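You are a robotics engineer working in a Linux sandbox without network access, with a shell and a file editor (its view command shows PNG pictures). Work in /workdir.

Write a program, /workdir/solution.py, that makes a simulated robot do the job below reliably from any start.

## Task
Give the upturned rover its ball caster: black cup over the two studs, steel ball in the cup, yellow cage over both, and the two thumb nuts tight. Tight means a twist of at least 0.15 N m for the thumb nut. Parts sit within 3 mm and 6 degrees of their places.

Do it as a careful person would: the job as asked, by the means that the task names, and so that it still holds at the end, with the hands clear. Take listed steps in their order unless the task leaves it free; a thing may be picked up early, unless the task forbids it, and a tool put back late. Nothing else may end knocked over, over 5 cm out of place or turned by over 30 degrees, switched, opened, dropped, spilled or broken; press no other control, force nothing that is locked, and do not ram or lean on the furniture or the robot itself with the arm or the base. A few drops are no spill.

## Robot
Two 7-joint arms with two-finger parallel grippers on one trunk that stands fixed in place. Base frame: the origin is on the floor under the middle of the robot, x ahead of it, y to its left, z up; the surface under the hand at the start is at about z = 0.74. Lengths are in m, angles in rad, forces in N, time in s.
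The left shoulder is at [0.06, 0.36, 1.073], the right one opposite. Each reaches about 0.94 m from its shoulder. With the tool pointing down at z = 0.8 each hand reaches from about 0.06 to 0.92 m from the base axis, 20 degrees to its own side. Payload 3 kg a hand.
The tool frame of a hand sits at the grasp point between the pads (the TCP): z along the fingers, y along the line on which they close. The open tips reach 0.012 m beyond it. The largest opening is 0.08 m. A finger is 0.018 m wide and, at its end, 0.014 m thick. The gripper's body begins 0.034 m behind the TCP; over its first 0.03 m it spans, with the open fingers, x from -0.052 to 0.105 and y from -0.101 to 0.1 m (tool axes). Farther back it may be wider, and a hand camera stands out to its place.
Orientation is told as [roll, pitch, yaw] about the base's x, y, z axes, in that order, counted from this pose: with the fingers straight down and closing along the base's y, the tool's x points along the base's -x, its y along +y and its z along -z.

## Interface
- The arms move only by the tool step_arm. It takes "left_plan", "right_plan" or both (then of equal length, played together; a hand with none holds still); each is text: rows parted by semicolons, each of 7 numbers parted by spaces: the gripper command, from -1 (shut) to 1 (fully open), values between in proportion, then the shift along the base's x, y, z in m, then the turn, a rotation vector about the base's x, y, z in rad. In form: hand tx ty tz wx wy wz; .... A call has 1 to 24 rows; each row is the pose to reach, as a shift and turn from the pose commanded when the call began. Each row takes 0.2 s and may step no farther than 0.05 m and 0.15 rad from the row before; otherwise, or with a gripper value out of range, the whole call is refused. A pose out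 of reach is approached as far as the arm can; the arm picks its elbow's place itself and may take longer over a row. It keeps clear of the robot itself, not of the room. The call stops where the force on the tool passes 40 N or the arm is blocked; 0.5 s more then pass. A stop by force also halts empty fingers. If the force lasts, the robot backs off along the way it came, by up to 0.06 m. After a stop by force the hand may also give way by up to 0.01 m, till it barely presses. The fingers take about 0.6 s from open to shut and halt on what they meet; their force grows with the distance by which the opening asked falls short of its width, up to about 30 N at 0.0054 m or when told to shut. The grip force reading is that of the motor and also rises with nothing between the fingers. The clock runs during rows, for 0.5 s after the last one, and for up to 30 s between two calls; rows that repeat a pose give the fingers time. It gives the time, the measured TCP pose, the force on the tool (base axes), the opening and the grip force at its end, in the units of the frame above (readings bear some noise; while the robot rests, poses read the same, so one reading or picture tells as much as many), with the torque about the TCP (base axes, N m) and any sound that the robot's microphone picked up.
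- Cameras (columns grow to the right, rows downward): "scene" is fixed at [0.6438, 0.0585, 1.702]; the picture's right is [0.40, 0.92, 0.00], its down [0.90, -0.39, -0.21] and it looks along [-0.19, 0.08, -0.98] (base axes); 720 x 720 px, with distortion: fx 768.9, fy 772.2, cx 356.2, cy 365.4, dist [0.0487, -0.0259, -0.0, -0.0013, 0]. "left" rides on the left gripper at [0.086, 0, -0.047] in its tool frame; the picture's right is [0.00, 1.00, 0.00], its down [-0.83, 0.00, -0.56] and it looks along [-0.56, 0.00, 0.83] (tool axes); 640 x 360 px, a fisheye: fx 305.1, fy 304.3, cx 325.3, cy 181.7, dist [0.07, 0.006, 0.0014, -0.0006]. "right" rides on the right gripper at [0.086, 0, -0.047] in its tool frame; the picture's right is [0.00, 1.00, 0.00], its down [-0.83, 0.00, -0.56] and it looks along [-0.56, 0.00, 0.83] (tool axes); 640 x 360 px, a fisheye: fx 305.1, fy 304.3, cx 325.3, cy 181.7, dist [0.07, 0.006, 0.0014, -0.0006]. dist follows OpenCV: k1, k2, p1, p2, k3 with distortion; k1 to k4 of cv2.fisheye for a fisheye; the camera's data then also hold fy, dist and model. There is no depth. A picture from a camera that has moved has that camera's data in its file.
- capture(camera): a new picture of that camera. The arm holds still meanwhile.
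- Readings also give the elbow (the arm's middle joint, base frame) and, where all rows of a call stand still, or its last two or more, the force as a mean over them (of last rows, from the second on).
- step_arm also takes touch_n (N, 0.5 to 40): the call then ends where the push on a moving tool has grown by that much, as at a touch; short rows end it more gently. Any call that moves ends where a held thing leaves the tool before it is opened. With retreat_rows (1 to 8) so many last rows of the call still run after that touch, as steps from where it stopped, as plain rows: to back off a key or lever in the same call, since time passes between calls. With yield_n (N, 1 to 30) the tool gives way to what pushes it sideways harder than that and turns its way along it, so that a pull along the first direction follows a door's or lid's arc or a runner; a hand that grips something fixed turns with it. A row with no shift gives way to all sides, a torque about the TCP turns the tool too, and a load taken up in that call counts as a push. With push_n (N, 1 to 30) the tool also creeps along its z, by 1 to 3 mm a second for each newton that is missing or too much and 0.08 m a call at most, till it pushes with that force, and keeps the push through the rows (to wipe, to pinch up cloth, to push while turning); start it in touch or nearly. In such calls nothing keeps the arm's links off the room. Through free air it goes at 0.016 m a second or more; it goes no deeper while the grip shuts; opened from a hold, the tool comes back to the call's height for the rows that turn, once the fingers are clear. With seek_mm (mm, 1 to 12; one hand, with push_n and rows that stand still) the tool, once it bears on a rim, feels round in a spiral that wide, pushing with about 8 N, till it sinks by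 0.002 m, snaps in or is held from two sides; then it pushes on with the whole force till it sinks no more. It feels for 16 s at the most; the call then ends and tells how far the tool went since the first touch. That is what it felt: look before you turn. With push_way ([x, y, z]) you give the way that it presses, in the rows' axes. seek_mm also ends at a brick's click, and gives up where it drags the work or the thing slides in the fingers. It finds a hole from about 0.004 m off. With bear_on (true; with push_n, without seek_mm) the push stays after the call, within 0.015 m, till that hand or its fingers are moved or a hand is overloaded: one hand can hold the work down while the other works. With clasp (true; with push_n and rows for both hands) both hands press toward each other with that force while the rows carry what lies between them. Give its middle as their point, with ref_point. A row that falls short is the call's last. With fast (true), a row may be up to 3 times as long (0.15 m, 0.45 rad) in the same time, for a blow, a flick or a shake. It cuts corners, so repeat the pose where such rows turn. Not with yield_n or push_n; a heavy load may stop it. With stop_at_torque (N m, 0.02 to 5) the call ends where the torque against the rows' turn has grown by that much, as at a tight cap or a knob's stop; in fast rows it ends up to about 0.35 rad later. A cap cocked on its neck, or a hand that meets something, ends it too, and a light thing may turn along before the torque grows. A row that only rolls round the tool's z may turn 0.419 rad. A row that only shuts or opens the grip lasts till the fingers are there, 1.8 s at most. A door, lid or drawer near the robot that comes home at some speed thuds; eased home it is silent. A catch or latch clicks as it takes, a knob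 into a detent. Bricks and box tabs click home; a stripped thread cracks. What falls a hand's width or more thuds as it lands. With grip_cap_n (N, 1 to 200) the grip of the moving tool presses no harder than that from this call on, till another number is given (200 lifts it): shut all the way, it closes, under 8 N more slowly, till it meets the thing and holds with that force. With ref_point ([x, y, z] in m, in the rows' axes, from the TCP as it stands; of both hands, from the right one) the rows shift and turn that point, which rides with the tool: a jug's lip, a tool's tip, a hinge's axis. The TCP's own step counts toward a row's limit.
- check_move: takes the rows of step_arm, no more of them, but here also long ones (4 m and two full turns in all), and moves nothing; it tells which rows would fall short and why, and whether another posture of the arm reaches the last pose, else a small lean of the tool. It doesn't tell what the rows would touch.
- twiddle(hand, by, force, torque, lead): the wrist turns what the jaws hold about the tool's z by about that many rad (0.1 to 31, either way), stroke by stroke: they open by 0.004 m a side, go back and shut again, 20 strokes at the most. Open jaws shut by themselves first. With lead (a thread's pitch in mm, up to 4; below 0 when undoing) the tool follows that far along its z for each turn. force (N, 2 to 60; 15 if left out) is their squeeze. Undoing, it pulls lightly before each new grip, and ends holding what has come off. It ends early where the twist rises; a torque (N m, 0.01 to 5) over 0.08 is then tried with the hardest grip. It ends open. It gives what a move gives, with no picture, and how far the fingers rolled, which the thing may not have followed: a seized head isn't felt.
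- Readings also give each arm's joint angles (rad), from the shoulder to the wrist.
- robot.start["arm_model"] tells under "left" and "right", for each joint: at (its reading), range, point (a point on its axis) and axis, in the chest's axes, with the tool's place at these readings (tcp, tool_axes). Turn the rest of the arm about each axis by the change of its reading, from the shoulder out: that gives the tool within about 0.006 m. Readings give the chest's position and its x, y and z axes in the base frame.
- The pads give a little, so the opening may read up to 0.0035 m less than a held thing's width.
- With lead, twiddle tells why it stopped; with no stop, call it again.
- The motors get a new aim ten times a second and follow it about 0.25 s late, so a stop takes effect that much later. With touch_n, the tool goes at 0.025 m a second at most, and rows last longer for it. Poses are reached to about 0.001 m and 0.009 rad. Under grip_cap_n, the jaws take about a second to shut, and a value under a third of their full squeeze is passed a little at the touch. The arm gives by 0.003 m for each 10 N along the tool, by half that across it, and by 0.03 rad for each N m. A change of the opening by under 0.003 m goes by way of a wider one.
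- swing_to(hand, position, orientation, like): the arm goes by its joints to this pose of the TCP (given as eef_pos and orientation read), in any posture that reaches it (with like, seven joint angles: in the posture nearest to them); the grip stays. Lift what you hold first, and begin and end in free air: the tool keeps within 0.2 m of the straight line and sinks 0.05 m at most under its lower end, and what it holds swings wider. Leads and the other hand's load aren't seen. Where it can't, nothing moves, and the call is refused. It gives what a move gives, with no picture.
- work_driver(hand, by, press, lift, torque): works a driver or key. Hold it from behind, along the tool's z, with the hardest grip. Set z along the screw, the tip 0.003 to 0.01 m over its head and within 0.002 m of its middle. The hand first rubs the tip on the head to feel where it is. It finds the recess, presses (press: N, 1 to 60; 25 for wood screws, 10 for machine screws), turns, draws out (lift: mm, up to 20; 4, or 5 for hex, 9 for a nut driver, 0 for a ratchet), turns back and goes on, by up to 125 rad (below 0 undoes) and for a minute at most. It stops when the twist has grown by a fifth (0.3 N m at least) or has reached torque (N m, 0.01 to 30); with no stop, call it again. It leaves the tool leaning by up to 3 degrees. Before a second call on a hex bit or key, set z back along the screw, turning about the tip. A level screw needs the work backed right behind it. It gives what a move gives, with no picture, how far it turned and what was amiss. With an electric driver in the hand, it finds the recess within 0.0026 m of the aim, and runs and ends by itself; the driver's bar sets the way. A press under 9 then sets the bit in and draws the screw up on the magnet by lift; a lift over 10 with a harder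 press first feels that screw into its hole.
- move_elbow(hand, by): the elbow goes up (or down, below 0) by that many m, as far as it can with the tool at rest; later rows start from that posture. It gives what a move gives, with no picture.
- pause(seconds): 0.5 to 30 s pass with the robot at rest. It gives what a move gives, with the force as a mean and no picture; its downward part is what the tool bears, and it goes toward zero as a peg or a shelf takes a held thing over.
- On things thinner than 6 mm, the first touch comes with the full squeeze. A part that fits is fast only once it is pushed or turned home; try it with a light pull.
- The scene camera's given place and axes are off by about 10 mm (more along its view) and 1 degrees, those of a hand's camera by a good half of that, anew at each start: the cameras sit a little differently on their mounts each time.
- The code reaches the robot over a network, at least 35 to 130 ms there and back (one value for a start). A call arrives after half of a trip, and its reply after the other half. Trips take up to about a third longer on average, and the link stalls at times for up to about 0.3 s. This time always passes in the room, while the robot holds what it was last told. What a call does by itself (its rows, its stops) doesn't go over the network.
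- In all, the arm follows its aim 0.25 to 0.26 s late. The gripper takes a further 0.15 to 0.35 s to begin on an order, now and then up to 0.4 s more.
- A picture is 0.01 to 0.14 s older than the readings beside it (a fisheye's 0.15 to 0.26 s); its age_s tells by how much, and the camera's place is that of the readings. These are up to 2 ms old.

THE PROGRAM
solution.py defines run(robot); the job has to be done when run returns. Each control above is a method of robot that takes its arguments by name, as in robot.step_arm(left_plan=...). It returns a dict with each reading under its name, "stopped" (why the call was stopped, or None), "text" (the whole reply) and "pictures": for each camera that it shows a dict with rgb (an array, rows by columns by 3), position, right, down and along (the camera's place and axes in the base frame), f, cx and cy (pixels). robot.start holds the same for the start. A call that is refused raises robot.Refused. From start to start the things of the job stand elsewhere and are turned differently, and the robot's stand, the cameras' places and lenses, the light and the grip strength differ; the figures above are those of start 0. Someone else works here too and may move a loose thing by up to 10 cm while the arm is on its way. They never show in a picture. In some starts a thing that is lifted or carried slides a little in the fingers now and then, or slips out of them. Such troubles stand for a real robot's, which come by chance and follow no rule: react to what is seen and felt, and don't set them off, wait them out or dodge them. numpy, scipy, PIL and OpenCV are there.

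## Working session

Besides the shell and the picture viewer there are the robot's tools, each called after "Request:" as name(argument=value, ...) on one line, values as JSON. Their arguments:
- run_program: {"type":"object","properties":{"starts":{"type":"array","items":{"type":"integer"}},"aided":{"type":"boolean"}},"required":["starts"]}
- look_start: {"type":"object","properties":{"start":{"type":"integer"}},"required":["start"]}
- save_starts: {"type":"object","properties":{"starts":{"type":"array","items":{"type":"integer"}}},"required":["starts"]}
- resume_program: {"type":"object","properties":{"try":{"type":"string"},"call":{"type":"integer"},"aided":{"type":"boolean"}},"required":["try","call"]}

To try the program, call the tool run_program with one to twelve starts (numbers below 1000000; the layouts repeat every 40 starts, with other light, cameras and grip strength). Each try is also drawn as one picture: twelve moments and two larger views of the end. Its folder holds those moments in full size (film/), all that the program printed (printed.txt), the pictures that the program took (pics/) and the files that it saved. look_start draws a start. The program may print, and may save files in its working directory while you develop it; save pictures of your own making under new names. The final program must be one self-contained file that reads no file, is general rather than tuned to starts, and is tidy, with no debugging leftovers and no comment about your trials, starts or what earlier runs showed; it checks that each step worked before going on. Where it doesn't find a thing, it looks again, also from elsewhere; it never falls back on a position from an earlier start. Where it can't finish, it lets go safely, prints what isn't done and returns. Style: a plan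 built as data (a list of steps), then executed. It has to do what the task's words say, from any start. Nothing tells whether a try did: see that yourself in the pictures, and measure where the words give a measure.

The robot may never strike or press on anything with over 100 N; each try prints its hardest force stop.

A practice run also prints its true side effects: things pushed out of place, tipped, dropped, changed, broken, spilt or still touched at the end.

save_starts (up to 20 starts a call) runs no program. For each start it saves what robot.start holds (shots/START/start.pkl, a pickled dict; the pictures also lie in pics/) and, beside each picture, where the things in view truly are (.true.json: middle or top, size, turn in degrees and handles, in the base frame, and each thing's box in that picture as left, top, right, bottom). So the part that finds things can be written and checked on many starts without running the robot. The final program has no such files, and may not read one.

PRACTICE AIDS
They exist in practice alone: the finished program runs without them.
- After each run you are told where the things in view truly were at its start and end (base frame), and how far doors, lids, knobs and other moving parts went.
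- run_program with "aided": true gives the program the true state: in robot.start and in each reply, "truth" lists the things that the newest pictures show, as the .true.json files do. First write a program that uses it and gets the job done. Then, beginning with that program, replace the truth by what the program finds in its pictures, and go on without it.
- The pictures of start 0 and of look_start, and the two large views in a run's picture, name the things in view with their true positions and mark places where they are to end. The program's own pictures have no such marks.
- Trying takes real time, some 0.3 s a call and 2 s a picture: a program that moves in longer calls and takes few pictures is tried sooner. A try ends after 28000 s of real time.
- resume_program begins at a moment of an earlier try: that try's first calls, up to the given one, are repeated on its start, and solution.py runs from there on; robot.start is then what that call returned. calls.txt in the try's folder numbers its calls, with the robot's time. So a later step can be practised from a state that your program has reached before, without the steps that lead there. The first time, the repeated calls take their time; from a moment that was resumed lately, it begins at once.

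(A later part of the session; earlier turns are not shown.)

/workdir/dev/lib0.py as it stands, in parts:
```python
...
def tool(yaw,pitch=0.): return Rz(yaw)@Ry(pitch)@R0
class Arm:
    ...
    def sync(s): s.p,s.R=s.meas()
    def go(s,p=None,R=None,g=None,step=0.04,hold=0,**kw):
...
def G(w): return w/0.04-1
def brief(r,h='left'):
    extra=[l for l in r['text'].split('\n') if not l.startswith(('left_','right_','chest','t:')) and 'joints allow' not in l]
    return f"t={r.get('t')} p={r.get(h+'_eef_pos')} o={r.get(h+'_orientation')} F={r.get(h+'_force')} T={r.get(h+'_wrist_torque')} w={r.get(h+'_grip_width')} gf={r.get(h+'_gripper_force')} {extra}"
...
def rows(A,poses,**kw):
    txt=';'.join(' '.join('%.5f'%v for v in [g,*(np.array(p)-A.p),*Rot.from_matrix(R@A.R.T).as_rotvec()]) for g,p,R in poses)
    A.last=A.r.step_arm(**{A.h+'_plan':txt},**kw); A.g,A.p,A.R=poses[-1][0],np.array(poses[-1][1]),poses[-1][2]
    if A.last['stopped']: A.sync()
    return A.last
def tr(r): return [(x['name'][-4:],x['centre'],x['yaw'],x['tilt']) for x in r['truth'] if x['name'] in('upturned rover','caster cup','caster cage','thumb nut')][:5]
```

```bash
cd /workdir; cut -c1-400 runs/008_start0/printed.txt
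```

```text
0 0.0252 t=155.5 p=[0.5584, -0.0508, 0.8163] o=[-0.002, -0.002, -2.178] F=[-3.2, -1.6, 0.6] T=[-0.03, -0.03, 0.01] w=0.0252 gf=30.1 []
      [('over', [0.605, 0.01, 0.787], -80.0, 0), (' cup', [0.549, 0.001, 0.802], -80.0, 0), ('cage', [0.549, 0.002, 0.814], -80.0, 0), (' nut', [0.559, -0.05, 0.814], -97.0, 0), (' nut', [0.524, 0.154, 0.746], -86.0, 0)] 10.599518060684204
1 0.0251 t=163.4 p=[0.5582, -0.0513, 0.8163] o=[-0.003, -0.002, -2.183] F=[-3.5, -3.8, -0.3] T=[0.01, -0.04, -0.02] w=0.0251 gf=30.1 []
2 0.0251 t=171.5 p=[0.5579, -0.0509, 0.8163] o=[-0.001, -0.003, -2.183] F=[-4.4, -1.7, 1.1] T=[-0.08, 0.0, 0.04] w=0.0251 gf=30.3 []
3 0.025 t=179.1 p=[0.5582, -0.0506, 0.8165] o=[-0.003, -0.002, -2.182] F=[-3.5, 0.4, 0.5] T=[0.01, -0.01, 0.02] w=0.025 gf=30.3 []
4 0.0251 t=186.5 p=[0.5583, -0.0506, 0.8163] o=[-0.004, -0.002, -2.188] F=[-3.7, -0.6, 1.2] T=[-0.02, 0.02, 0.03] w=0.0251 gf=29.3 []
      [('over', [0.605, 0.011, 0.787], -80.0, 0), (' cup', [0.55, 0.002, 0.802], -80.0, 0), ('cage', [0.55, 0.002, 0.814], -80.0, 0), (' nut', [0.559, -0.05, 0.813], -97.0, 0), (' nut', [0.524, 0.154, 0.746], -86.0, 0)] 9.328577995300293
5 0.0251 t=194.0 p=[0.5583, -0.0502, 0.8165] o=[-0.004, -0.004, -2.183] F=[-4.5, -0.3, 1.0] T=[0.0, -0.04, -0.02] w=0.0251 gf=29.8 []
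6 0.0251 t=201.6 p=[0.5581, -0.0504, 0.8162] o=[-0.003, 0.0, -2.185] F=[-2.6, -2.0, 1.2] T=[0.0, -0.01, 0.0] w=0.0249 gf=29.6 []
7 0.0253 t=209.1 p=[0.5579, -0.0509, 0.816] o=[0.004, -0.003, -2.187] F=[-2.7, -1.1, 0.0] T=[-0.02, -0.01, 0.02] w=0.0253 gf=30.5 []
8 0.0252 t=216.3 p=[0.5582, -0.0503, 0.8164] o=[0.002, 0.002, -2.187] F=[-2.6, -0.9, 0.1] T=[-0.03, -0.03, 0.01] w=0.0252 gf=29.6 []
      [('over', [0.605, 0.011, 0.787], -81.0, 0), (' cup', [0.55, 0.002, 0.802], -80.0, 0), ('cage', [0.55, 0.002, 0.814], -80.0, 0), (' nut', [0.559, -0.05, 0.812], -98.0, 0), (' nut', [0.524, 0.154, 0.746], -86.0, 0)] 11.302249670028687
9 0.025 t=224.1 p=[0.5581, -0.0501, 0.8165] o=[-0.002, -0.003, -2.189] F=[-3.9, 0.7, 1.7] T=[-0.05, -0.04, 0.0] w=0.025 gf=30.1 []
10 0.0252 t=231.6 p=[0.558, -0.0505, 0.8165] o=[-0.003, -0.001, -2.18] F=[-3.7, -0.3, 1.3] T=[-0.01, -0.07, -0.03] w=0.0252 gf=30.3 []
11 0.0251 t=239.5 p=[0.5581, -0.0504, 0.8164] o=[-0.002, -0.002, -2.185] F=[-3.1, -0.4, 1.3] T=[0.0, -0.03, 0.01] w=0.0251 gf=30.2 []
12 0.0252 t=246.9 p=[0.558, -0.0507, 0.8159] o=[-0.001, -0.002, -2.187] F=[-2.1, -1.3, 0.2] T=[-0.05, -0.05, 0.03] w=0.0252 gf=29.5 []
      [('over', [0.605, 0.011, 0.787], -81.0, 0), (' cup', [0.55, 0.002, 0.802], -80.0, 0), ('cage', [0.55, 0.002, 0.814], -80.0, 0), (' nut', [0.559, -0.05, 0.811], -99.0, 0), (' nut', [0.524, 0.154, 0.746], -86.0, 0)] 8.541056632995605
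13 0.0251 t=254.5 p=[0.5582, -0.0504, 0.8166] o=[-0.003, -0.002, -2.184] F=[-4.2, -1.3, 0.9] T=[-0.02, -0.01, 0.04] w=0.0251 gf=29.8 []
14 0.0251 t=262.1 p=[0.5585, -0.0501, 0.8164] o=[-0.002, -0.002, -2.187] F=[-4.4, 1.3, 1.2] T=[-0.04, -0.02, -0.01] w=0.0251 gf=30.0 []
15 0.0248 t=269.6 p=[0.5581, -0.0505, 0.8163] o=[-0.002, 0.0, -2.187] F=[-4.1, -0.4, 2.5] T=[-0.04, -0.07, 0.0] w=0.0248 gf=29.6 []
16 0.025 t=277.1 p=[0.5581, -0.0505, 0.8168] o=[-0.002, -0.002, -2.185] F=[-4.0, 0.7, 2.9] T=[0.0, -0.02, 0.01] w=0.025 gf=29.7 []
      [('over', [0.605, 0.011, 0.787], -81.0, 0), (' cup', [0.55, 0.002, 0.802], -80.0, 0), ('cage', [0.55, 0.002, 0.814], -80.0, 0), (' nut', [0.559, -0.05, 0.81], -100.0, 0), (' nut', [0.524, 0.154, 0.746], -86.0, 0)] 13.613683223724365
17 0.0246 t=285.2 p=[0.5581, -0.0508, 0.8167] o=[0.0, 0.0, -2.185] F=[-4.2, 0.7, 1.0] T=[-0.03, 0.0, 0.01] w=0.0246 gf=30.3 []
18 0.0254 t=292.6 p=[0.5583, -0.0501, 0.8161] o=[0.0, -0.002, -2.19] F=[-3.1, 0.1, 0.6] T=[0.01, -0.01, -0.03] w=0.0253 gf=29.7 []
19 0.0246 t=300.3 p=[0.5586, -0.0499, 0.8164] o=[0.002, 0.0, -2.184] F=[-2.9, 1.5, 1.2] T=[-0.06, 0.01, 0.04] w=0.0241 gf=29.7 []
20 0.0251 t=307.9 p=[0.5583, -0.05, 0.8165] o=[0.0, -0.002, -2.191] F=[-3.4, -0.5, -0.6] T=[0.01, -0.06, -0.01] w=0.0251 gf=29.9 []
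      [('over', [0.605, 0.011, 0.787], -81.0, 0), (' cup', [0.55, 0.002, 0.802], -80.0, 0), ('cage', [0.55, 0.002, 0.814], -80.0, 0), (' nut', [0.559, -0.05, 0.809], -105.0, 0), (' nut', [0.524, 0.154, 0.746], -86.0, 0)] 10.141347885131836
21 0.0242 t=315.2 p=[0.5581, -0.0504, 0.8163] o=[0.003, -0.002, -2.189] F=[-3.0, -0.8, 0.8] T=[-0.01, -0.06, 0.05] w=0.0242 gf=30.0 []
22 0.0255 t=322.9 p=[0.5582, -0.0504, 0.8169] o=[0.0, 0.0, -2.189] F=[-2.8, -0.3, 1.0] T=[0.02, -0.08, -0.03] w=0.0255 gf=30.2 []
23 0.0245 t=330.2 p=[0.5586, -0.0503, 0.8161] o=[0.0, 0.0, -1.522] F=[-0.1, 0.5, -0.2] T=[-0.01, 0.24, -0.15] w=0.0246 gf=30.1 ['stopped in row 6 (left hand): the torque grew by the amount asked; the commanded pose is now the measured one']
    t=331.2 p=[0.5586, -0.0503, 0.8161] o=[0.0, 0.002, -1.517] F=[0.9, 0.7, 0.0] T=[0.06, 0.25, 0.0] w=0.0245 gf=29.8 []
    t=332.3 p=[0.5587, -0.0503, 0.8161] o=[0.0, 0.002, -1.515] F=[0.6, 0.6, 0.5] T=[0.04, -0.19, -0.03] w=0.0245 gf=29.9 []
    t=333.3 p=[0.5586, -0.0504, 0.8161] o=[0.0, 0.002, -1.515] F=[0.2, 2.6, 1.3] T=[-0.01, 0.25, 0.0] w=0.0245 gf=30.5 []
      [('over', [0.605, 0.011, 0.787], -81.0, 0), (' cup', [0.55, 0.001, 0.802], -80.0, 0), ('cage', [0.55, 0.001, 0.814], -80.0, 0), (' nut', [0.559, -0.05, 0.808], 21.0, 0), (' nut', [0.524, 0.154, 0.746], -86.0, 0)] 12.322422504425049
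24 0.0254 t=338.9 p=[0.5594, -0.0508, 0.8165] o=[0.0, -0.002, -0.962] F=[-0.8, 0.3, -0.4] T=[0.01, -0.13, -0.02] w=0.0245 gf=29.7 ['stopped in row 3 (left hand): the torque grew by the amount asked; the commanded pose is now the measured one']
    t=339.9 p=[0.5594, -0.0508, 0.8165] o=[0.0, -0.002, -0.96] F=[0.2, -0.2, 0.4] T=[0.1, -0.08, 0.18] w=0.0244 gf=29.8 []
    t=340.9 p=[0.5594, -0.0508, 0.8165] o=[-0.002, -0.002, -0.96] F=[0.2, -0.7, -0.1] T=[0.06, 0.08, 0.1] w=0.0244 gf=30.5 []
    t=342.0 p=[0.5594, -0.0508, 0.8165] o=[-0.002, -0.002, -0.96] F=[0.6, -0.2, -0.2] T=[0.09, -0.13, 0.11] w=0.0244 gf=30.5 []
      [('over', [0.605, 0.011, 0.787], -81.0, 0), (' cup', [0.55, 0.002, 0.802], -81.0, 0), ('cage', [0.55, 0.002, 0.814], -81.0, 0), (' nut', [0.559, -0.05, 0.808], 19.0, 0), (' nut', [0.524, 0.154, 0.746], -86.0, 0)] 8.301250696182251
```

```bash
cd /workdir; tail -22 runs/008_start0/calls.txt | tr '\n' ';'; cat dev/lib0.py > solution.py; cat >> solution.py <<'E'
def run(robot):
    L=Arm(robot,'left'); L.g=-1
    p=[0.5592,-0.0503,0.8165]; y0=-1.395
    print(brief(L.last))
    for k in range(22):
        y=y0+.785-(0.4+0.05*k)
        r=rows(L,[(-1,p,tool(y0+.785-0.2))]*(k==0)+[(-1,p,tool(y))])
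        T=[r['left_wrist_torque']]+[robot.pause(seconds=0.5)['left_wrist_torque'] for i in range(2)]
        print(round(y,3),r['left_orientation'][2],r['left_force'],r['left_grip_width'],[t[2] for t in T],[t[1] for t in T],r['stopped'],[l for l in r['text'].split('\n') if 'sound' in l or 'hear' in l])
        if k%3==0: print('     ',tr(robot.capture(camera='left'))[::3])
    print(robot.pause(seconds=2)['text'])
    rows(L,[(G(0.032),p,L.R)]); L.go(p,tool(y0+.5))
    L.last=robot.twiddle(hand='left',by=0.8,lead=1.0,torque=0.25); print(brief(L.last))
    print('     ',tr(robot.capture(camera='left'))[::3])
E
```

```text
223 316.7 s step_arm;224 319.6 s step_arm;225 320.8 s step_arm;226 322.9 s step_arm;227 324.1 s step_arm;228 327.1 s step_arm;229 328.4 s step_arm;230 330.2 s step_arm;231 331.2 s pause;232 332.3 s pause;233 333.3 s pause;234 334.5 s step_arm;235 336.4 s step_arm;236 336.5 s capture;237 337.6 s step_arm;238 338.9 s step_arm;239 339.9 s pause;240 340.9 s pause;241 342.0 s pause;242 343.2 s step_arm;243 344.3 s step_arm;244 344.4 s capture;
```

Request:
resume_program(try="008_start0", call=229, aided=true)

```text
start 0: the program ran to its end; ended at 406 s after 79 calls; force stops 0; side effects: none; picture: runs/009_start0/film.png
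truly, at the start (base frame, m): upturned rover middle [0.606, 0.011, 0.787], turned -80.0 degrees; caster cup middle [0.638, 0.35, 0.757], turned -90.0 degrees; steel ball middle [0.719, 0.167, 0.753], turned -4.0 degrees; caster cage middle [0.548, 0.35, 0.763], turned -90.0 degrees; thumb nut middle [0.483, 0.36, 0.746], turned -106.0 degrees; thumb nut middle [0.524, 0.154, 0.746], turned -86.0 degrees; caster parts board middle [0.59, 0.31, 0.745], turned -90.0 degrees; model wheel middle [0.794, -0.05, 0.755], turned -58.0 degrees; nine-hole beam middle [0.76, -0.21, 0.745], turned -28.0 degrees; wheels tray middle [0.82, -0.05, 0.76], turned -90.0 degrees; model wheel middle [0.846, -0.11, 0.755], turned -62.0 degrees
truly, at the end (base frame, m): upturned rover middle [0.606, 0.011, 0.787], turned -81.0 degrees; caster cup middle [0.551, 0.002, 0.802], turned -81.0 degrees; steel ball middle [0.551, 0.002, 0.822], turned 5.0 degrees; caster cage middle [0.551, 0.002, 0.814], turned -81.0 degrees; thumb nut middle [0.558, -0.049, 0.808], turned 18.0 degrees; thumb nut middle [0.524, 0.154, 0.746], turned -86.0 degrees; model wheel middle [0.794, -0.05, 0.755], turned -58.0 degrees; nine-hole beam middle [0.76, -0.21, 0.745], turned -28.0 degrees; wheels tray middle [0.82, -0.05, 0.76], turned -90.0 degrees; thirty-six-tooth gear middle [0.78, 0.111, 0.747], turned -78.0 degrees; model wheel middle [0.846, 0.01, 0.755], turned -52.0 degrees; model wheel middle [0.846, -0.11, 0.755], turned -62.0 degrees; twenty-four-tooth gear middle [0.78, 0.17, 0.747], turned -50.0 degrees; gears tray middle [0.81, 0.17, 0.76], turned -90.0 degrees; thirty-six-tooth gear middle [0.79, -0.29, 0.743], turned -90.0 degrees; forty-tooth gear middle [0.78, 0.229, 0.747], turned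 -126.0 degrees
nut', [0.558, -0.049, 0.808], 26.0, 0)]
-1.51 -1.501 [-2.5, -2.1, -0.3] 0.0243 [0.27, 0.14, 0.17] [0.01, -0.03, -0.18] None []
-1.56 -1.544 [-3.9, 0.3, -0.3] 0.0243 [0.32, 0.31, 0.21] [-0.03, 0.16, -0.2] None []
-1.61 -1.595 [-3.7, 0.2, 0.7] 0.0243 [0.37, 0.28, 0.28] [-0.2, -0.23, -0.2] None []
      [('over', [0.606, 0.011, 0.788], -81.0, 0), (' nut', [0.558, -0.048, 0.808], 19.0, 0)]
-1.66 -1.644 [-0.3, -1.1, -0.2] 0.0246 [0.31, 0.19, 0.29] [0.09, 0.18, 0.13] None []
-1.71 -1.696 [-4.4, -1.0, -0.3] 0.025 [0.33, 0.15, 0.16] [-0.03, -0.14, -0.14] None []
-1.76 -1.748 [-4.6, 1.2, 0.7] 0.0252 [0.21, 0.2, 0.15] [-0.09, -0.17, -0.16] None []
      [('over', [0.606, 0.011, 0.787], -82.0, 0), (' nut', [0.558, -0.048, 0.808], 18.0, 0)]
-1.81 -1.799 [-4.0, 0.5, -0.1] 0.0253 [0.28, 0.18, 0.05] [-0.06, -0.13, -0.14] None []
-1.86 -1.848 [-4.6, -0.3, 1.7] 0.0254 [0.23, 0.11, 0.05] [0.11, 0.15, 0.22] None []
-1.91 -1.904 [-4.9, 0.4, 0.3] 0.0254 [0.17, 0.04, -0.09] [-0.03, -0.07, -0.04] None []
      [('over', [0.606, 0.011, 0.787], -82.0, 0), (' nut', [0.558, -0.048, 0.808], 18.0, 0)]
-1.96 -1.949 [-3.9, 1.0, 1.3] 0.025 [0.08, 0.08, 0.02] [0.15, 0.21, -0.19] None []
-2.01 -2.006 [-4.6, 0.0, 1.5] 0.0249 [0.04, -0.03, -0.04] [0.2, 0.2, 0.19] None []
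-2.06 -2.056 [-0.3, -0.7, 0.9] 0.0251 [0.04, -0.09, -0.06] [0.03, -0.11, -0.19] None []
      [('over', [0.606, 0.011, 0.787], -81.0, 0), (' nut', [0.559, -0.049, 0.808], 18.0, 0)]
t: 394.9
left_eef_pos: [0.5585, -0.0496, 0.8163]
left_orientation: [-0.002, -0.002, -2.061]
left_force: [0.0, 1.4, 0.2]
left_mean force: [0.53, 1.16, 0.19]
left_wrist_torque: [-0.06, -0.15, -0.07]
left_grip_width: 0.0251
left_gripper_force: 30.4
left_joint angles: [0.433, 0.67, 0.271, 1.826, -0.262, 0.682, -1.21]
left_elbow: [0.2822, 0.2317, 1.2723]
right_eef_pos: [0.4502, -0.4498, 1.101]
right_orientation: [0.0, 0.0, 0.0]
right_force: [0.0, 0.3, 0.9]
right_mean force: [-0.16, -0.12, 0.01]
right_wrist_torque: [-0.01, -0.01, -0.04]
right_grip_width: 0.0803
right_gripper_force: 0.0
right_joint angles: [0.087, -0.496, -0.281, 2.471, -0.145, 1.154, -0.101]
right_elbow: [-0.0159, -0.3878, 1.3882]
chest position: [0.0001, -0.0001, 1.073]
chest axes: [[1.0, 0.0, -0.0001], [0.0, 1.0, 0.0], [0.0001, 0.0, 1.0]]
t=405.9 p=[0.5583, -0.0501, 0.8172] o=[-0.002, -0.002, -1.69] F=[0.3, 0.4, 0.1] T=[0.01, -0.01, 0.01] w=0.039 gf=0.1 ['fingers rolled: 0.803', 'strokes: 1']
      [('over', [0.606, 0.011, 0.787], -81.0, 0), (' nut', [0.558, -0.049, 0.808], 18.0, 0)]
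```

```bash
cd /workdir; cut -c1-400 runs/009_start0/printed.txt | grep -v '^right\|^chest'
```

```text
t=328.4 p=[0.5596, -0.0504, 0.8162] o=[0.002, 0.0, -0.611] F=[0.0, -0.3, -0.1] T=[-0.01, 0.01, 0.01] w=0.0243 gf=30.4 []
-1.01 -1.006 [0.4, -0.1, -0.1] 0.0243 [0.06, -0.03, -0.02] [-0.02, -0.02, -0.05] None []
      [('over', [0.605, 0.011, 0.787], -81.0, 0), (' nut', [0.558, -0.049, 0.808], 51.0, 0)]
-1.06 -1.059 [-0.7, 0.7, 0.2] 0.0243 [0.05, 0.04, -0.03] [-0.04, -0.03, 0.03] None []
-1.11 -1.108 [-3.6, 1.5, -0.1] 0.0243 [0.06, 0.07, 0.07] [0.04, -0.03, -0.03] None []
-1.16 -1.155 [-1.3, -0.3, -0.1] 0.0243 [0.07, 0.08, 0.01] [0.04, -0.07, 0.04] None []
      [('over', [0.605, 0.011, 0.787], -81.0, 0), (' nut', [0.558, -0.049, 0.808], 42.0, 0)]
-1.21 -1.208 [-2.2, 2.7, 1.2] 0.0243 [0.12, 0.06, 0.06] [-0.01, -0.15, -0.13] None []
-1.26 -1.255 [-3.6, -0.4, 0.0] 0.0243 [0.11, 0.1, 0.04] [-0.03, -0.02, -0.04] None []
-1.31 -1.3 [-3.9, -0.5, 0.4] 0.0243 [0.14, 0.14, 0.06] [-0.14, -0.14, 0.03] None []
      [('over', [0.605, 0.011, 0.787], -81.0, 0), (' nut', [0.558, -0.049, 0.808], 34.0, 0)]
-1.36 -1.353 [-3.7, -1.4, 0.6] 0.0243 [0.22, 0.14, 0.06] [-0.07, 0.09, 0.08] None []
-1.41 -1.401 [-4.2, 1.7, -0.5] 0.0243 [0.23, 0.17, 0.23] [-0.03, -0.17, -0.02] None []
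-1.46 -1.447 [-4.2, -1.8, -0.8] 0.0243 [0.33, 0.18, 0.13] [-0.11, 0.06, 0.02] None []
      [('over', [0.605, 0.011, 0.788], -81.0, 0), (' nut', [0.558, -0.049, 0.808], 26.0, 0)]
-1.51 -1.501 [-2.5, -2.1, -0.3] 0.0243 [0.27, 0.14, 0.17] [0.01, -0.03, -0.18] None []
-1.56 -1.544 [-3.9, 0.3, -0.3] 0.0243 [0.32, 0.31, 0.21] [-0.03, 0.16, -0.2] None []
-1.61 -1.595 [-3.7, 0.2, 0.7] 0.0243 [0.37, 0.28, 0.28] [-0.2, -0.23, -0.2] None []
      [('over', [0.606, 0.011, 0.788], -81.0, 0), (' nut', [0.558, -0.048, 0.808], 19.0, 0)]
-1.66 -1.644 [-0.3, -1.1, -0.2] 0.0246 [0.31, 0.19, 0.29] [0.09, 0.18, 0.13] None []
-1.71 -1.696 [-4.4, -1.0, -0.3] 0.025 [0.33, 0.15, 0.16] [-0.03, -0.14, -0.14] None []
-1.76 -1.748 [-4.6, 1.2, 0.7] 0.0252 [0.21, 0.2, 0.15] [-0.09, -0.17, -0.16] None []
      [('over', [0.606, 0.011, 0.787], -82.0, 0), (' nut', [0.558, -0.048, 0.808], 18.0, 0)]
-1.81 -1.799 [-4.0, 0.5, -0.1] 0.0253 [0.28, 0.18, 0.05] [-0.06, -0.13, -0.14] None []
-1.86 -1.848 [-4.6, -0.3, 1.7] 0.0254 [0.23, 0.11, 0.05] [0.11, 0.15, 0.22] None []
-1.91 -1.904 [-4.9, 0.4, 0.3] 0.0254 [0.17, 0.04, -0.09] [-0.03, -0.07, -0.04] None []
      [('over', [0.606, 0.011, 0.787], -82.0, 0), (' nut', [0.558, -0.048, 0.808], 18.0, 0)]
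-1.96 -1.949 [-3.9, 1.0, 1.3] 0.025 [0.08, 0.08, 0.02] [0.15, 0.21, -0.19] None []
-2.01 -2.006 [-4.6, 0.0, 1.5] 0.0249 [0.04, -0.03, -0.04] [0.2, 0.2, 0.19] None []
-2.06 -2.056 [-0.3, -0.7, 0.9] 0.0251 [0.04, -0.09, -0.06] [0.03, -0.11, -0.19] None []
      [('over', [0.606, 0.011, 0.787], -81.0, 0), (' nut', [0.559, -0.049, 0.808], 18.0, 0)]
t: 394.9
left_eef_pos: [0.5585, -0.0496, 0.8163]
left_orientation: [-0.002, -0.002, -2.061]
left_force: [0.0, 1.4, 0.2]
left_mean force: [0.53, 1.16, 0.19]
left_wrist_torque: [-0.06, -0.15, -0.07]
left_grip_width: 0.0251
left_gripper_force: 30.4
left_joint angles: [0.433, 0.67, 0.271, 1.826, -0.262, 0.682, -1.21]
left_elbow: [0.2822, 0.2317, 1.2723]
t=405.9 p=[0.5583, -0.0501, 0.8172] o=[-0.002, -0.002, -1.69] F=[0.3, 0.4, 0.1] T=[0.01, -0.01, 0.01] w=0.039 gf=0.1 ['fingers rolled: 0.803', 'strokes: 1']
      [('over', [0.606, 0.011, 0.787], -81.0, 0), (' nut', [0.558, -0.049, 0.808], 18.0, 0)]
```

```bash
cd /workdir; grep -n capture runs/006_start0/calls.txt | cut -d: -f2 | tr '\n' ';'; cat dev/lib0.py > solution.py; cat >> solution.py <<'E'
def run(robot):
    L=Arm(robot,'left'); L.g=-1
    sm=np.array([0.55123,-0.00007]); a=-1.3901; ya=a+np.pi/2
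    for dx,dy,da in [(0.0012,0,0),(0,0.002,0),(-0.002,0,0),(0,0,0.03),(0.003,0,0),(0,0,0)]:
        p=np.array([sm[0]+dx,sm[1]+dy,0.838])
        L.go(p,tool(ya+da)); print('TRY',dx,dy,da,brief(L.last))
        L.go(p-[0,0,0.031],step=0.005,touch_n=4); print(' touch',L.last['left_eef_pos'])
        if L.last['left_eef_pos'][2]>0.813:
            r=rows(L,[(-1,L.p,L.R)]*2,push_n=8,seek_mm=3); L.sync(); print(' seek',brief(r))
        t=tr(robot.capture(camera='left')); print('   ',t[:2])
        L.go([*L.p[:2],0.84],step=0.005,touch_n=8); print(' up',L.last['left_eef_pos'])
        ro=t[0]; sm=np.array([0.55123,-0.00007])+np.array(ro[1][:2])-[0.606,0.011]
E
```

```text
9 11.3 s capture;12 14.4 s capture;15 16.9 s capture;18 21.4 s capture;26 29.0 s capture;29 32.5 s capture;33 36.4 s capture;42 45.5 s capture;45 48.0 s capture;48 50.6 s capture;51 53.6 s capture;59 60.4 s capture;62 63.9 s capture;66 67.8 s capture;75 77.5 s capture;78 80.1 s capture;81 82.5 s capture;84 86.0 s capture;92 92.8 s capture;95 95.5 s capture;99 99.4 s capture;108 109.5 s capture;111 112.3 s capture;114 114.8 s capture;123 126.4 s capture;126 129.0 s capture;129 149.4 s capture;
```

Request:
resume_program(try="006_start0", call=18, aided=true)

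```text
start 0: the program ran to its end; ended at 81 s after 30 calls; force stops 0; side effects: caster cup is still touched; picture: runs/010_start0/film.png
truly, at the start (base frame, m): upturned rover middle [0.606, 0.011, 0.787], turned -80.0 degrees; caster cup middle [0.638, 0.35, 0.757], turned -90.0 degrees; steel ball middle [0.719, 0.167, 0.753], turned -4.0 degrees; caster cage middle [0.548, 0.35, 0.763], turned -90.0 degrees; thumb nut middle [0.483, 0.36, 0.746], turned -106.0 degrees; thumb nut middle [0.524, 0.154, 0.746], turned -86.0 degrees; caster parts board middle [0.59, 0.31, 0.745], turned -90.0 degrees; model wheel middle [0.794, -0.05, 0.755], turned -58.0 degrees; nine-hole beam middle [0.76, -0.21, 0.745], turned -28.0 degrees; wheels tray middle [0.82, -0.05, 0.76], turned -90.0 degrees; model wheel middle [0.846, -0.11, 0.755], turned -62.0 degrees
truly, at the end (base frame, m): upturned rover middle [0.603, 0.009, 0.787], turned -80.0 degrees; caster cup middle [0.548, -0.001, 0.832], turned -80.0 degrees; steel ball middle [0.719, 0.167, 0.753], turned -4.0 degrees; caster cage middle [0.548, 0.35, 0.763], turned -90.0 degrees; thumb nut middle [0.483, 0.36, 0.746], turned -106.0 degrees; thumb nut middle [0.524, 0.154, 0.746], turned -86.0 degrees; model wheel middle [0.794, -0.05, 0.755], turned -58.0 degrees; thirty-six-tooth gear middle [0.78, 0.111, 0.747], turned -78.0 degrees; wheels tray middle [0.82, -0.05, 0.76], turned -90.0 degrees; twenty-four-tooth gear middle [0.78, 0.17, 0.747], turned -50.0 degrees; model wheel middle [0.846, 0.01, 0.755], turned -52.0 degrees; nine-hole beam middle [0.76, -0.21, 0.745], turned -28.0 degrees; gears tray middle [0.81, 0.17, 0.76], turned -90.0 degrees; caster parts board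 middle [0.59, 0.31, 0.745], turned -90.0 degrees; model wheel middle [0.846, -0.11, 0.755], turned -62.0 degrees; forty-tooth gear middle [0.78, 0.229, 0.747], turned -126.0 degrees
commanded pose is now the measured one']
    [('over', [0.603, 0.009, 0.787], -80.0, 0), (' cup', [0.548, -0.001, 0.802], -80.0, 0)]
 up [0.5486, -0.0008, 0.8404]
TRY 0 0 0.03 t=54.3 p=[0.5483, -0.0016, 0.8383] o=[0.0, -0.004, 0.209] F=[-0.1, -0.8, -0.3] T=[-0.01, -0.03, 0.02] w=0.0297 gf=29.6 []
stopped stopped in row 3 (left hand): the force on the tool changed by as much as was asked; the commanded pose now lies on the row's line, as far along as the tool got
 touch [0.5496, -0.0021, 0.8338]
 seek t=60.8 p=[0.5503, 0.0022, 0.828] o=[-0.107, 0.012, 0.213] F=[-0.3, 0.4, 0.0] T=[0.0, 0.03, 0.02] w=0.0297 gf=29.9 ['the left tool went since the first touch: [0.0008, 0.0046, -0.0057]', 'stopped in row 2 (left hand): it sank and bears again, or is held from two sides; the commanded pose is now the measured one']
    [('over', [0.603, 0.009, 0.787], -80.0, 0), (' cup', [0.55, 0.001, 0.82], -78.0, 6)]
 up [0.5504, 0.0021, 0.84]
TRY 0.003 0 0 t=62.8 p=[0.551, -0.0023, 0.8377] o=[-0.005, -0.002, 0.181] F=[-0.3, -1.2, 0.0] T=[-0.01, 0.01, -0.02] w=0.0297 gf=29.5 []
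stopped stopped in row 3 (left hand): the force on the tool changed by as much as was asked; the commanded pose now lies on the row's line, as far along as the tool got
 touch [0.5513, -0.0027, 0.834]
 seek t=70.6 p=[0.5487, -0.0006, 0.8096] o=[-0.004, -0.001, 0.169] F=[-0.8, 0.3, -0.8] T=[0.04, -0.01, -0.01] w=0.0297 gf=29.2 ['the left tool went since the first touch: [-0.0028, 0.002, -0.024]', 'stopped in row 2 (left hand): it sank and bears again, or is held from two sides; the commanded pose is now the measured one']
    [('over', [0.603, 0.009, 0.787], -80.0, 0), (' cup', [0.548, -0.001, 0.802], -80.0, 0)]
 up [0.5482, -0.0003, 0.8402]
TRY 0 0 0 t=73.3 p=[0.548, -0.002, 0.8385] o=[-0.003, -0.002, 0.18] F=[-0.1, -1.1, -1.0] T=[-0.01, -0.02, -0.03] w=0.0297 gf=29.6 []
stopped stopped in row 3 (left hand): the force on the tool changed by as much as was asked; the commanded pose now lies on the row's line, as far along as the tool got
 touch [0.5481, -0.0023, 0.8336]
 seek t=79.1 p=[0.5481, -0.0008, 0.8098] o=[-0.003, -0.002, 0.18] F=[0.1, 0.1, -0.2] T=[0.03, 0.0, -0.02] w=0.0297 gf=30.2 ['the left tool went since the first touch: [-0.0002, 0.0018, -0.024]', 'stopped in row 2 (left hand): it sank and bears again, or is held from two sides; the commanded pose is now the measured one']
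    [('over', [0.603, 0.009, 0.787], -80.0, 0), (' cup', [0.548, -0.001, 0.802], -80.0, 0)]
 up [0.5482, -0.0008, 0.84]
```

```bash
cd /workdir; cut -c1-500 runs/010_start0/printed.txt | grep -v '^right\|^chest\|^stopped'
```

```text
TRY 0.0012 0 0 t=23.2 p=[0.5521, -0.0011, 0.8401] o=[0.005, 0.003, 0.174] F=[0.4, 0.2, -0.5] T=[0.02, 0.04, 0.0] w=0.0297 gf=29.7 []
 touch [0.5516, -0.0004, 0.833]
 seek t=31.6 p=[0.5491, -0.0007, 0.8098] o=[0.0, -0.002, 0.173] F=[-0.7, -0.3, 0.2] T=[0.03, 0.03, 0.04] w=0.0297 gf=29.5 ['the left tool went since the first touch: [-0.0024, -0.0002, -0.0001]', 'stopped in row 2 (left hand): it sank and bears again, or is held from two sides; the commanded pose is now the measured one']
    [('over', [0.603, 0.01, 0.787], -80.0, 0), (' cup', [0.549, -0.001, 0.802], -80.0, 0)]
 up [0.5492, -0.0002, 0.8402]
TRY 0 0.002 0 t=34.4 p=[0.5485, 0.0012, 0.838] o=[0.0, -0.004, 0.183] F=[-0.2, -0.2, 0.1] T=[-0.01, 0.0, -0.01] w=0.0297 gf=29.9 []
 touch [0.5484, 0.0012, 0.833]
 seek t=42.3 p=[0.5469, 0.0008, 0.8099] o=[-0.002, -0.011, 0.173] F=[0.5, 0.0, 0.7] T=[0.0, 0.04, 0.0] w=0.0297 gf=29.6 ['the left tool went since the first touch: [-0.0017, 0.0, 0.0001]', 'stopped in row 2 (left hand): it sank and bears again, or is held from two sides; the commanded pose is now the measured one']
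    [('over', [0.603, 0.009, 0.787], -80.0, 0), (' cup', [0.547, 0.001, 0.802], -80.0, 0)]
 up [0.5469, 0.0005, 0.8407]
TRY -0.002 0 0 t=45.1 p=[0.5463, -0.0017, 0.8384] o=[0.004, -0.004, 0.183] F=[0.4, -0.1, -0.3] T=[-0.01, -0.02, 0.01] w=0.0297 gf=29.6 []
 touch [0.5469, -0.0028, 0.8339]
 seek t=51.5 p=[0.5481, -0.0005, 0.8097] o=[0.0, -0.004, 0.176] F=[-0.2, 0.1, 0.8] T=[-0.05, -0.01, 0.01] w=0.0297 gf=29.3 ['the left tool went since the first touch: [0.0012, 0.0026, -0.024]', 'stopped in row 2 (left hand): it sank and bears again, or is held from two sides; the commanded pose is now the measured one']
    [('over', [0.603, 0.009, 0.787], -80.0, 0), (' cup', [0.548, -0.001, 0.802], -80.0, 0)]
 up [0.5486, -0.0008, 0.8404]
TRY 0 0 0.03 t=54.3 p=[0.5483, -0.0016, 0.8383] o=[0.0, -0.004, 0.209] F=[-0.1, -0.8, -0.3] T=[-0.01, -0.03, 0.02] w=0.0297 gf=29.6 []
 touch [0.5496, -0.0021, 0.8338]
 seek t=60.8 p=[0.5503, 0.0022, 0.828] o=[-0.107, 0.012, 0.213] F=[-0.3, 0.4, 0.0] T=[0.0, 0.03, 0.02] w=0.0297 gf=29.9 ['the left tool went since the first touch: [0.0008, 0.0046, -0.0057]', 'stopped in row 2 (left hand): it sank and bears again, or is held from two sides; the commanded pose is now the measured one']
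    [('over', [0.603, 0.009, 0.787], -80.0, 0), (' cup', [0.55, 0.001, 0.82], -78.0, 6)]
 up [0.5504, 0.0021, 0.84]
TRY 0.003 0 0 t=62.8 p=[0.551, -0.0023, 0.8377] o=[-0.005, -0.002, 0.181] F=[-0.3, -1.2, 0.0] T=[-0.01, 0.01, -0.02] w=0.0297 gf=29.5 []
 touch [0.5513, -0.0027, 0.834]
 seek t=70.6 p=[0.5487, -0.0006, 0.8096] o=[-0.004, -0.001, 0.169] F=[-0.8, 0.3, -0.8] T=[0.04, -0.01, -0.01] w=0.0297 gf=29.2 ['the left tool went since the first touch: [-0.0028, 0.002, -0.024]', 'stopped in row 2 (left hand): it sank and bears again, or is held from two sides; the commanded pose is now the measured one']
    [('over', [0.603, 0.009, 0.787], -80.0, 0), (' cup', [0.548, -0.001, 0.802], -80.0, 0)]
 up [0.5482, -0.0003, 0.8402]
TRY 0 0 0 t=73.3 p=[0.548, -0.002, 0.8385] o=[-0.003, -0.002, 0.18] F=[-0.1, -1.1, -1.0] T=[-0.01, -0.02, -0.03] w=0.0297 gf=29.6 []
 touch [0.5481, -0.0023, 0.8336]
 seek t=79.1 p=[0.5481, -0.0008, 0.8098] o=[-0.003, -0.002, 0.18] F=[0.1, 0.1, -0.2] T=[0.03, 0.0, -0.02] w=0.0297 gf=30.2 ['the left tool went since the first touch: [-0.0002, 0.0018, -0.024]', 'stopped in row 2 (left hand): it sank and bears again, or is held from two sides; the commanded pose is now the measured one']
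    [('over', [0.603, 0.009, 0.787], -80.0, 0), (' cup', [0.548, -0.001, 0.802], -80.0, 0)]
 up [0.5482, -0.0008, 0.84]
```

```bash
mkdir -p /workdir/dev/src; cd /workdir/dev/src; cat > a_head.py <<'E'
"""Fit the ball caster to the upturned rover.

The hand cameras survey the table, models of the parts are fitted to the edges in close
views, and every approach is guarded by touch.  The job is a list of steps (see make_plan);
each step checks its own result and is tried again when it fails.
"""
from collections import namedtuple

import cv2
import numpy as np
from scipy.spatial.transform import Rotation

# ---------------------------------------------------------------- measures (m, rad, N)

TABLE_Z = 0.74
BOARD_HEIGHT = 0.005

# The rover's frame lies on its deck midway between the studs; x runs through both studs
# and y toward the motors.
DECK_Z = TABLE_Z + 0.050
DECK_HALF_WIDTH, DECK_FRONT, DECK_BACK = 0.071, -0.0298, 0.1335
STUD_X, STUD_RADIUS, STUD_HEIGHT = 0.052, 0.0029, 0.024
MOTOR_X, MOTOR_Y, MOTOR_HALF, MOTOR_HEIGHT = 0.047, 0.110, 0.022, 0.030

# Cup, cage and nut have their frames in the middle of their undersides, the ball in its centre.
PLATE_HALF_LENGTH, PLATE_HALF_WIDTH, PLATE_THICKNESS = 0.0657, 0.0208, 0.006
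HOLE_RADIUS = 0.0036
Boss = namedtuple("Boss", "radius bore top")
BOSS = {"cup": Boss(0.0149, 0.0094, 0.024), "cage": Boss(0.0192, 0.0112, 0.036)}
NUT_RADIUS, NUT_BORE, NUT_HEIGHT = 0.0125, 0.0032, 0.013
BALL_RADIUS = 0.0125
BALL_SEAT = 0.0322

SHOULDER = {"left": np.array([0.06, 0.36, 1.073]), "right": np.array([0.06, -0.36, 1.073])}
FULL_OPENING = 0.08
FINGERTIP = 0.012
POINTING_DOWN = np.diag([-1.0, 1.0, -1.0])
UP = np.array([0.0, 0.0, 1.0])


class Setback(Exception):
    """An action did not have the effect that it should have had."""


# ---------------------------------------------------------------- geometry

def rotation(vector):
    return Rotation.from_rotvec(vector).as_matrix()


def rotation_vector(matrix):
    return Rotation.from_matrix(matrix).as_rotvec()


def about_z(angle):
    return rotation([0.0, 0.0, angle])


def heading(angle):
    return np.array([np.cos(angle), np.sin(angle), 0.0])


def wrap(angle, period=2 * np.pi):
    return (angle + period / 2) % period - period / 2


def at_height(point, z):
    return np.array([point[0], point[1], z])


def flat_distance(a, b):
    return float(np.hypot(a[0] - b[0], a[1] - b[1]))


class Pose:
    """A frame: its origin and, as columns, its axes."""

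    def __init__(self, origin, axes=None):
        self.origin = np.array(origin, float)
        self.axes = np.eye(3) if axes is None else axes

    def __matmul__(self, other):
        return Pose(self.to_world(other.origin), self.axes @ other.axes)

    def inverse(self):
        return Pose(-self.axes.T @ self.origin, self.axes.T)

    def to_world(self, points):
        return np.asarray(points) @ self.axes.T + self.origin

    def to_local(self, points):
        return (np.asarray(points) - self.origin) @ self.axes

    def nudged(self, change):
        """The frame shifted by change[:3] and turned by change[3:], in its own axes."""
        return self @ Pose(change[:3], rotation(change[3:]))

    @property
    def yaw(self):
        return float(np.arctan2(self.axes[1, 0], self.axes[0, 0]))

    @property
    def slant(self):
        return float(np.arccos(np.clip(self.axes[2, 2], -1.0, 1.0)))


NO_LEAN = np.zeros(3)


def tool_pose(position, yaw, lean=NO_LEAN):
    """The tool pointing down, turned by yaw and then tipped by the rotation vector lean."""
    return Pose(position, rotation(lean) @ about_z(yaw) @ POINTING_DOWN)


def yaw_and_lean(pose, near_yaw):
    """The inverse of tool_pose, with the yaw on the turn nearest to near_yaw."""
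    back = -pose.axes[:, 2]
    axis = np.cross(UP, back)
    lean = axis / np.sinc(np.arctan2(np.linalg.norm(axis), back[2]) / np.pi)
    upright = Pose(pose.origin, rotation(-lean) @ pose.axes @ POINTING_DOWN)
    return near_yaw + wrap(upright.yaw - near_yaw), lean


E
cat > ../collect_survey.py <<'E'
import time
def run(robot):
    t0=time.time()
    last={'r':robot.start}
    aim={}
    for h in('left','right'): aim[h]=(np.array(robot.start[h+'_eef_pos']),np.zeros(3))
    def go(**tg):
        n=1
        for h,(p,l) in tg.items(): n=max(n,int(np.ceil(max(np.linalg.norm(p-aim[h][0])/.045,np.linalg.norm(l-aim[h][1])/.14))))
        plan={h+'_plan':';'.join(' '.join('%.5f'%v for v in [1,*((p-aim[h][0])*k/n),*((l-aim[h][1])*k/n)]) for k in range(1,n+1)) for h,(p,l) in tg.items()}
        r=robot.step_arm(**plan); aim.update(tg)
        if r['stopped']: print(r['stopped'])
        robot.pause(seconds=.5)
    P=lambda x,y,z,l=0.35:(np.array([x,y,z]),np.array([0,l,0]))
    go(left=P(.57,.30,1.05),right=P(.62,-.2,1.05)); robot.capture(camera='left'); robot.capture(camera='right')
    go(left=P(.38,.42,1.08,0),right=P(.58,.02,1.05)); robot.capture(camera='right')
    go(left=P(.68,.14,1.05),right=P(.38,-.42,1.08,0)); robot.capture(camera='left')
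    go(left=P(.38,.42,1.08,0)); robot.capture(camera='scene')
    print(time.time()-t0,t0)
E
cd /workdir; cat dev/src/a_head.py dev/collect_survey.py > solution.py
```

```text
(no output)
```

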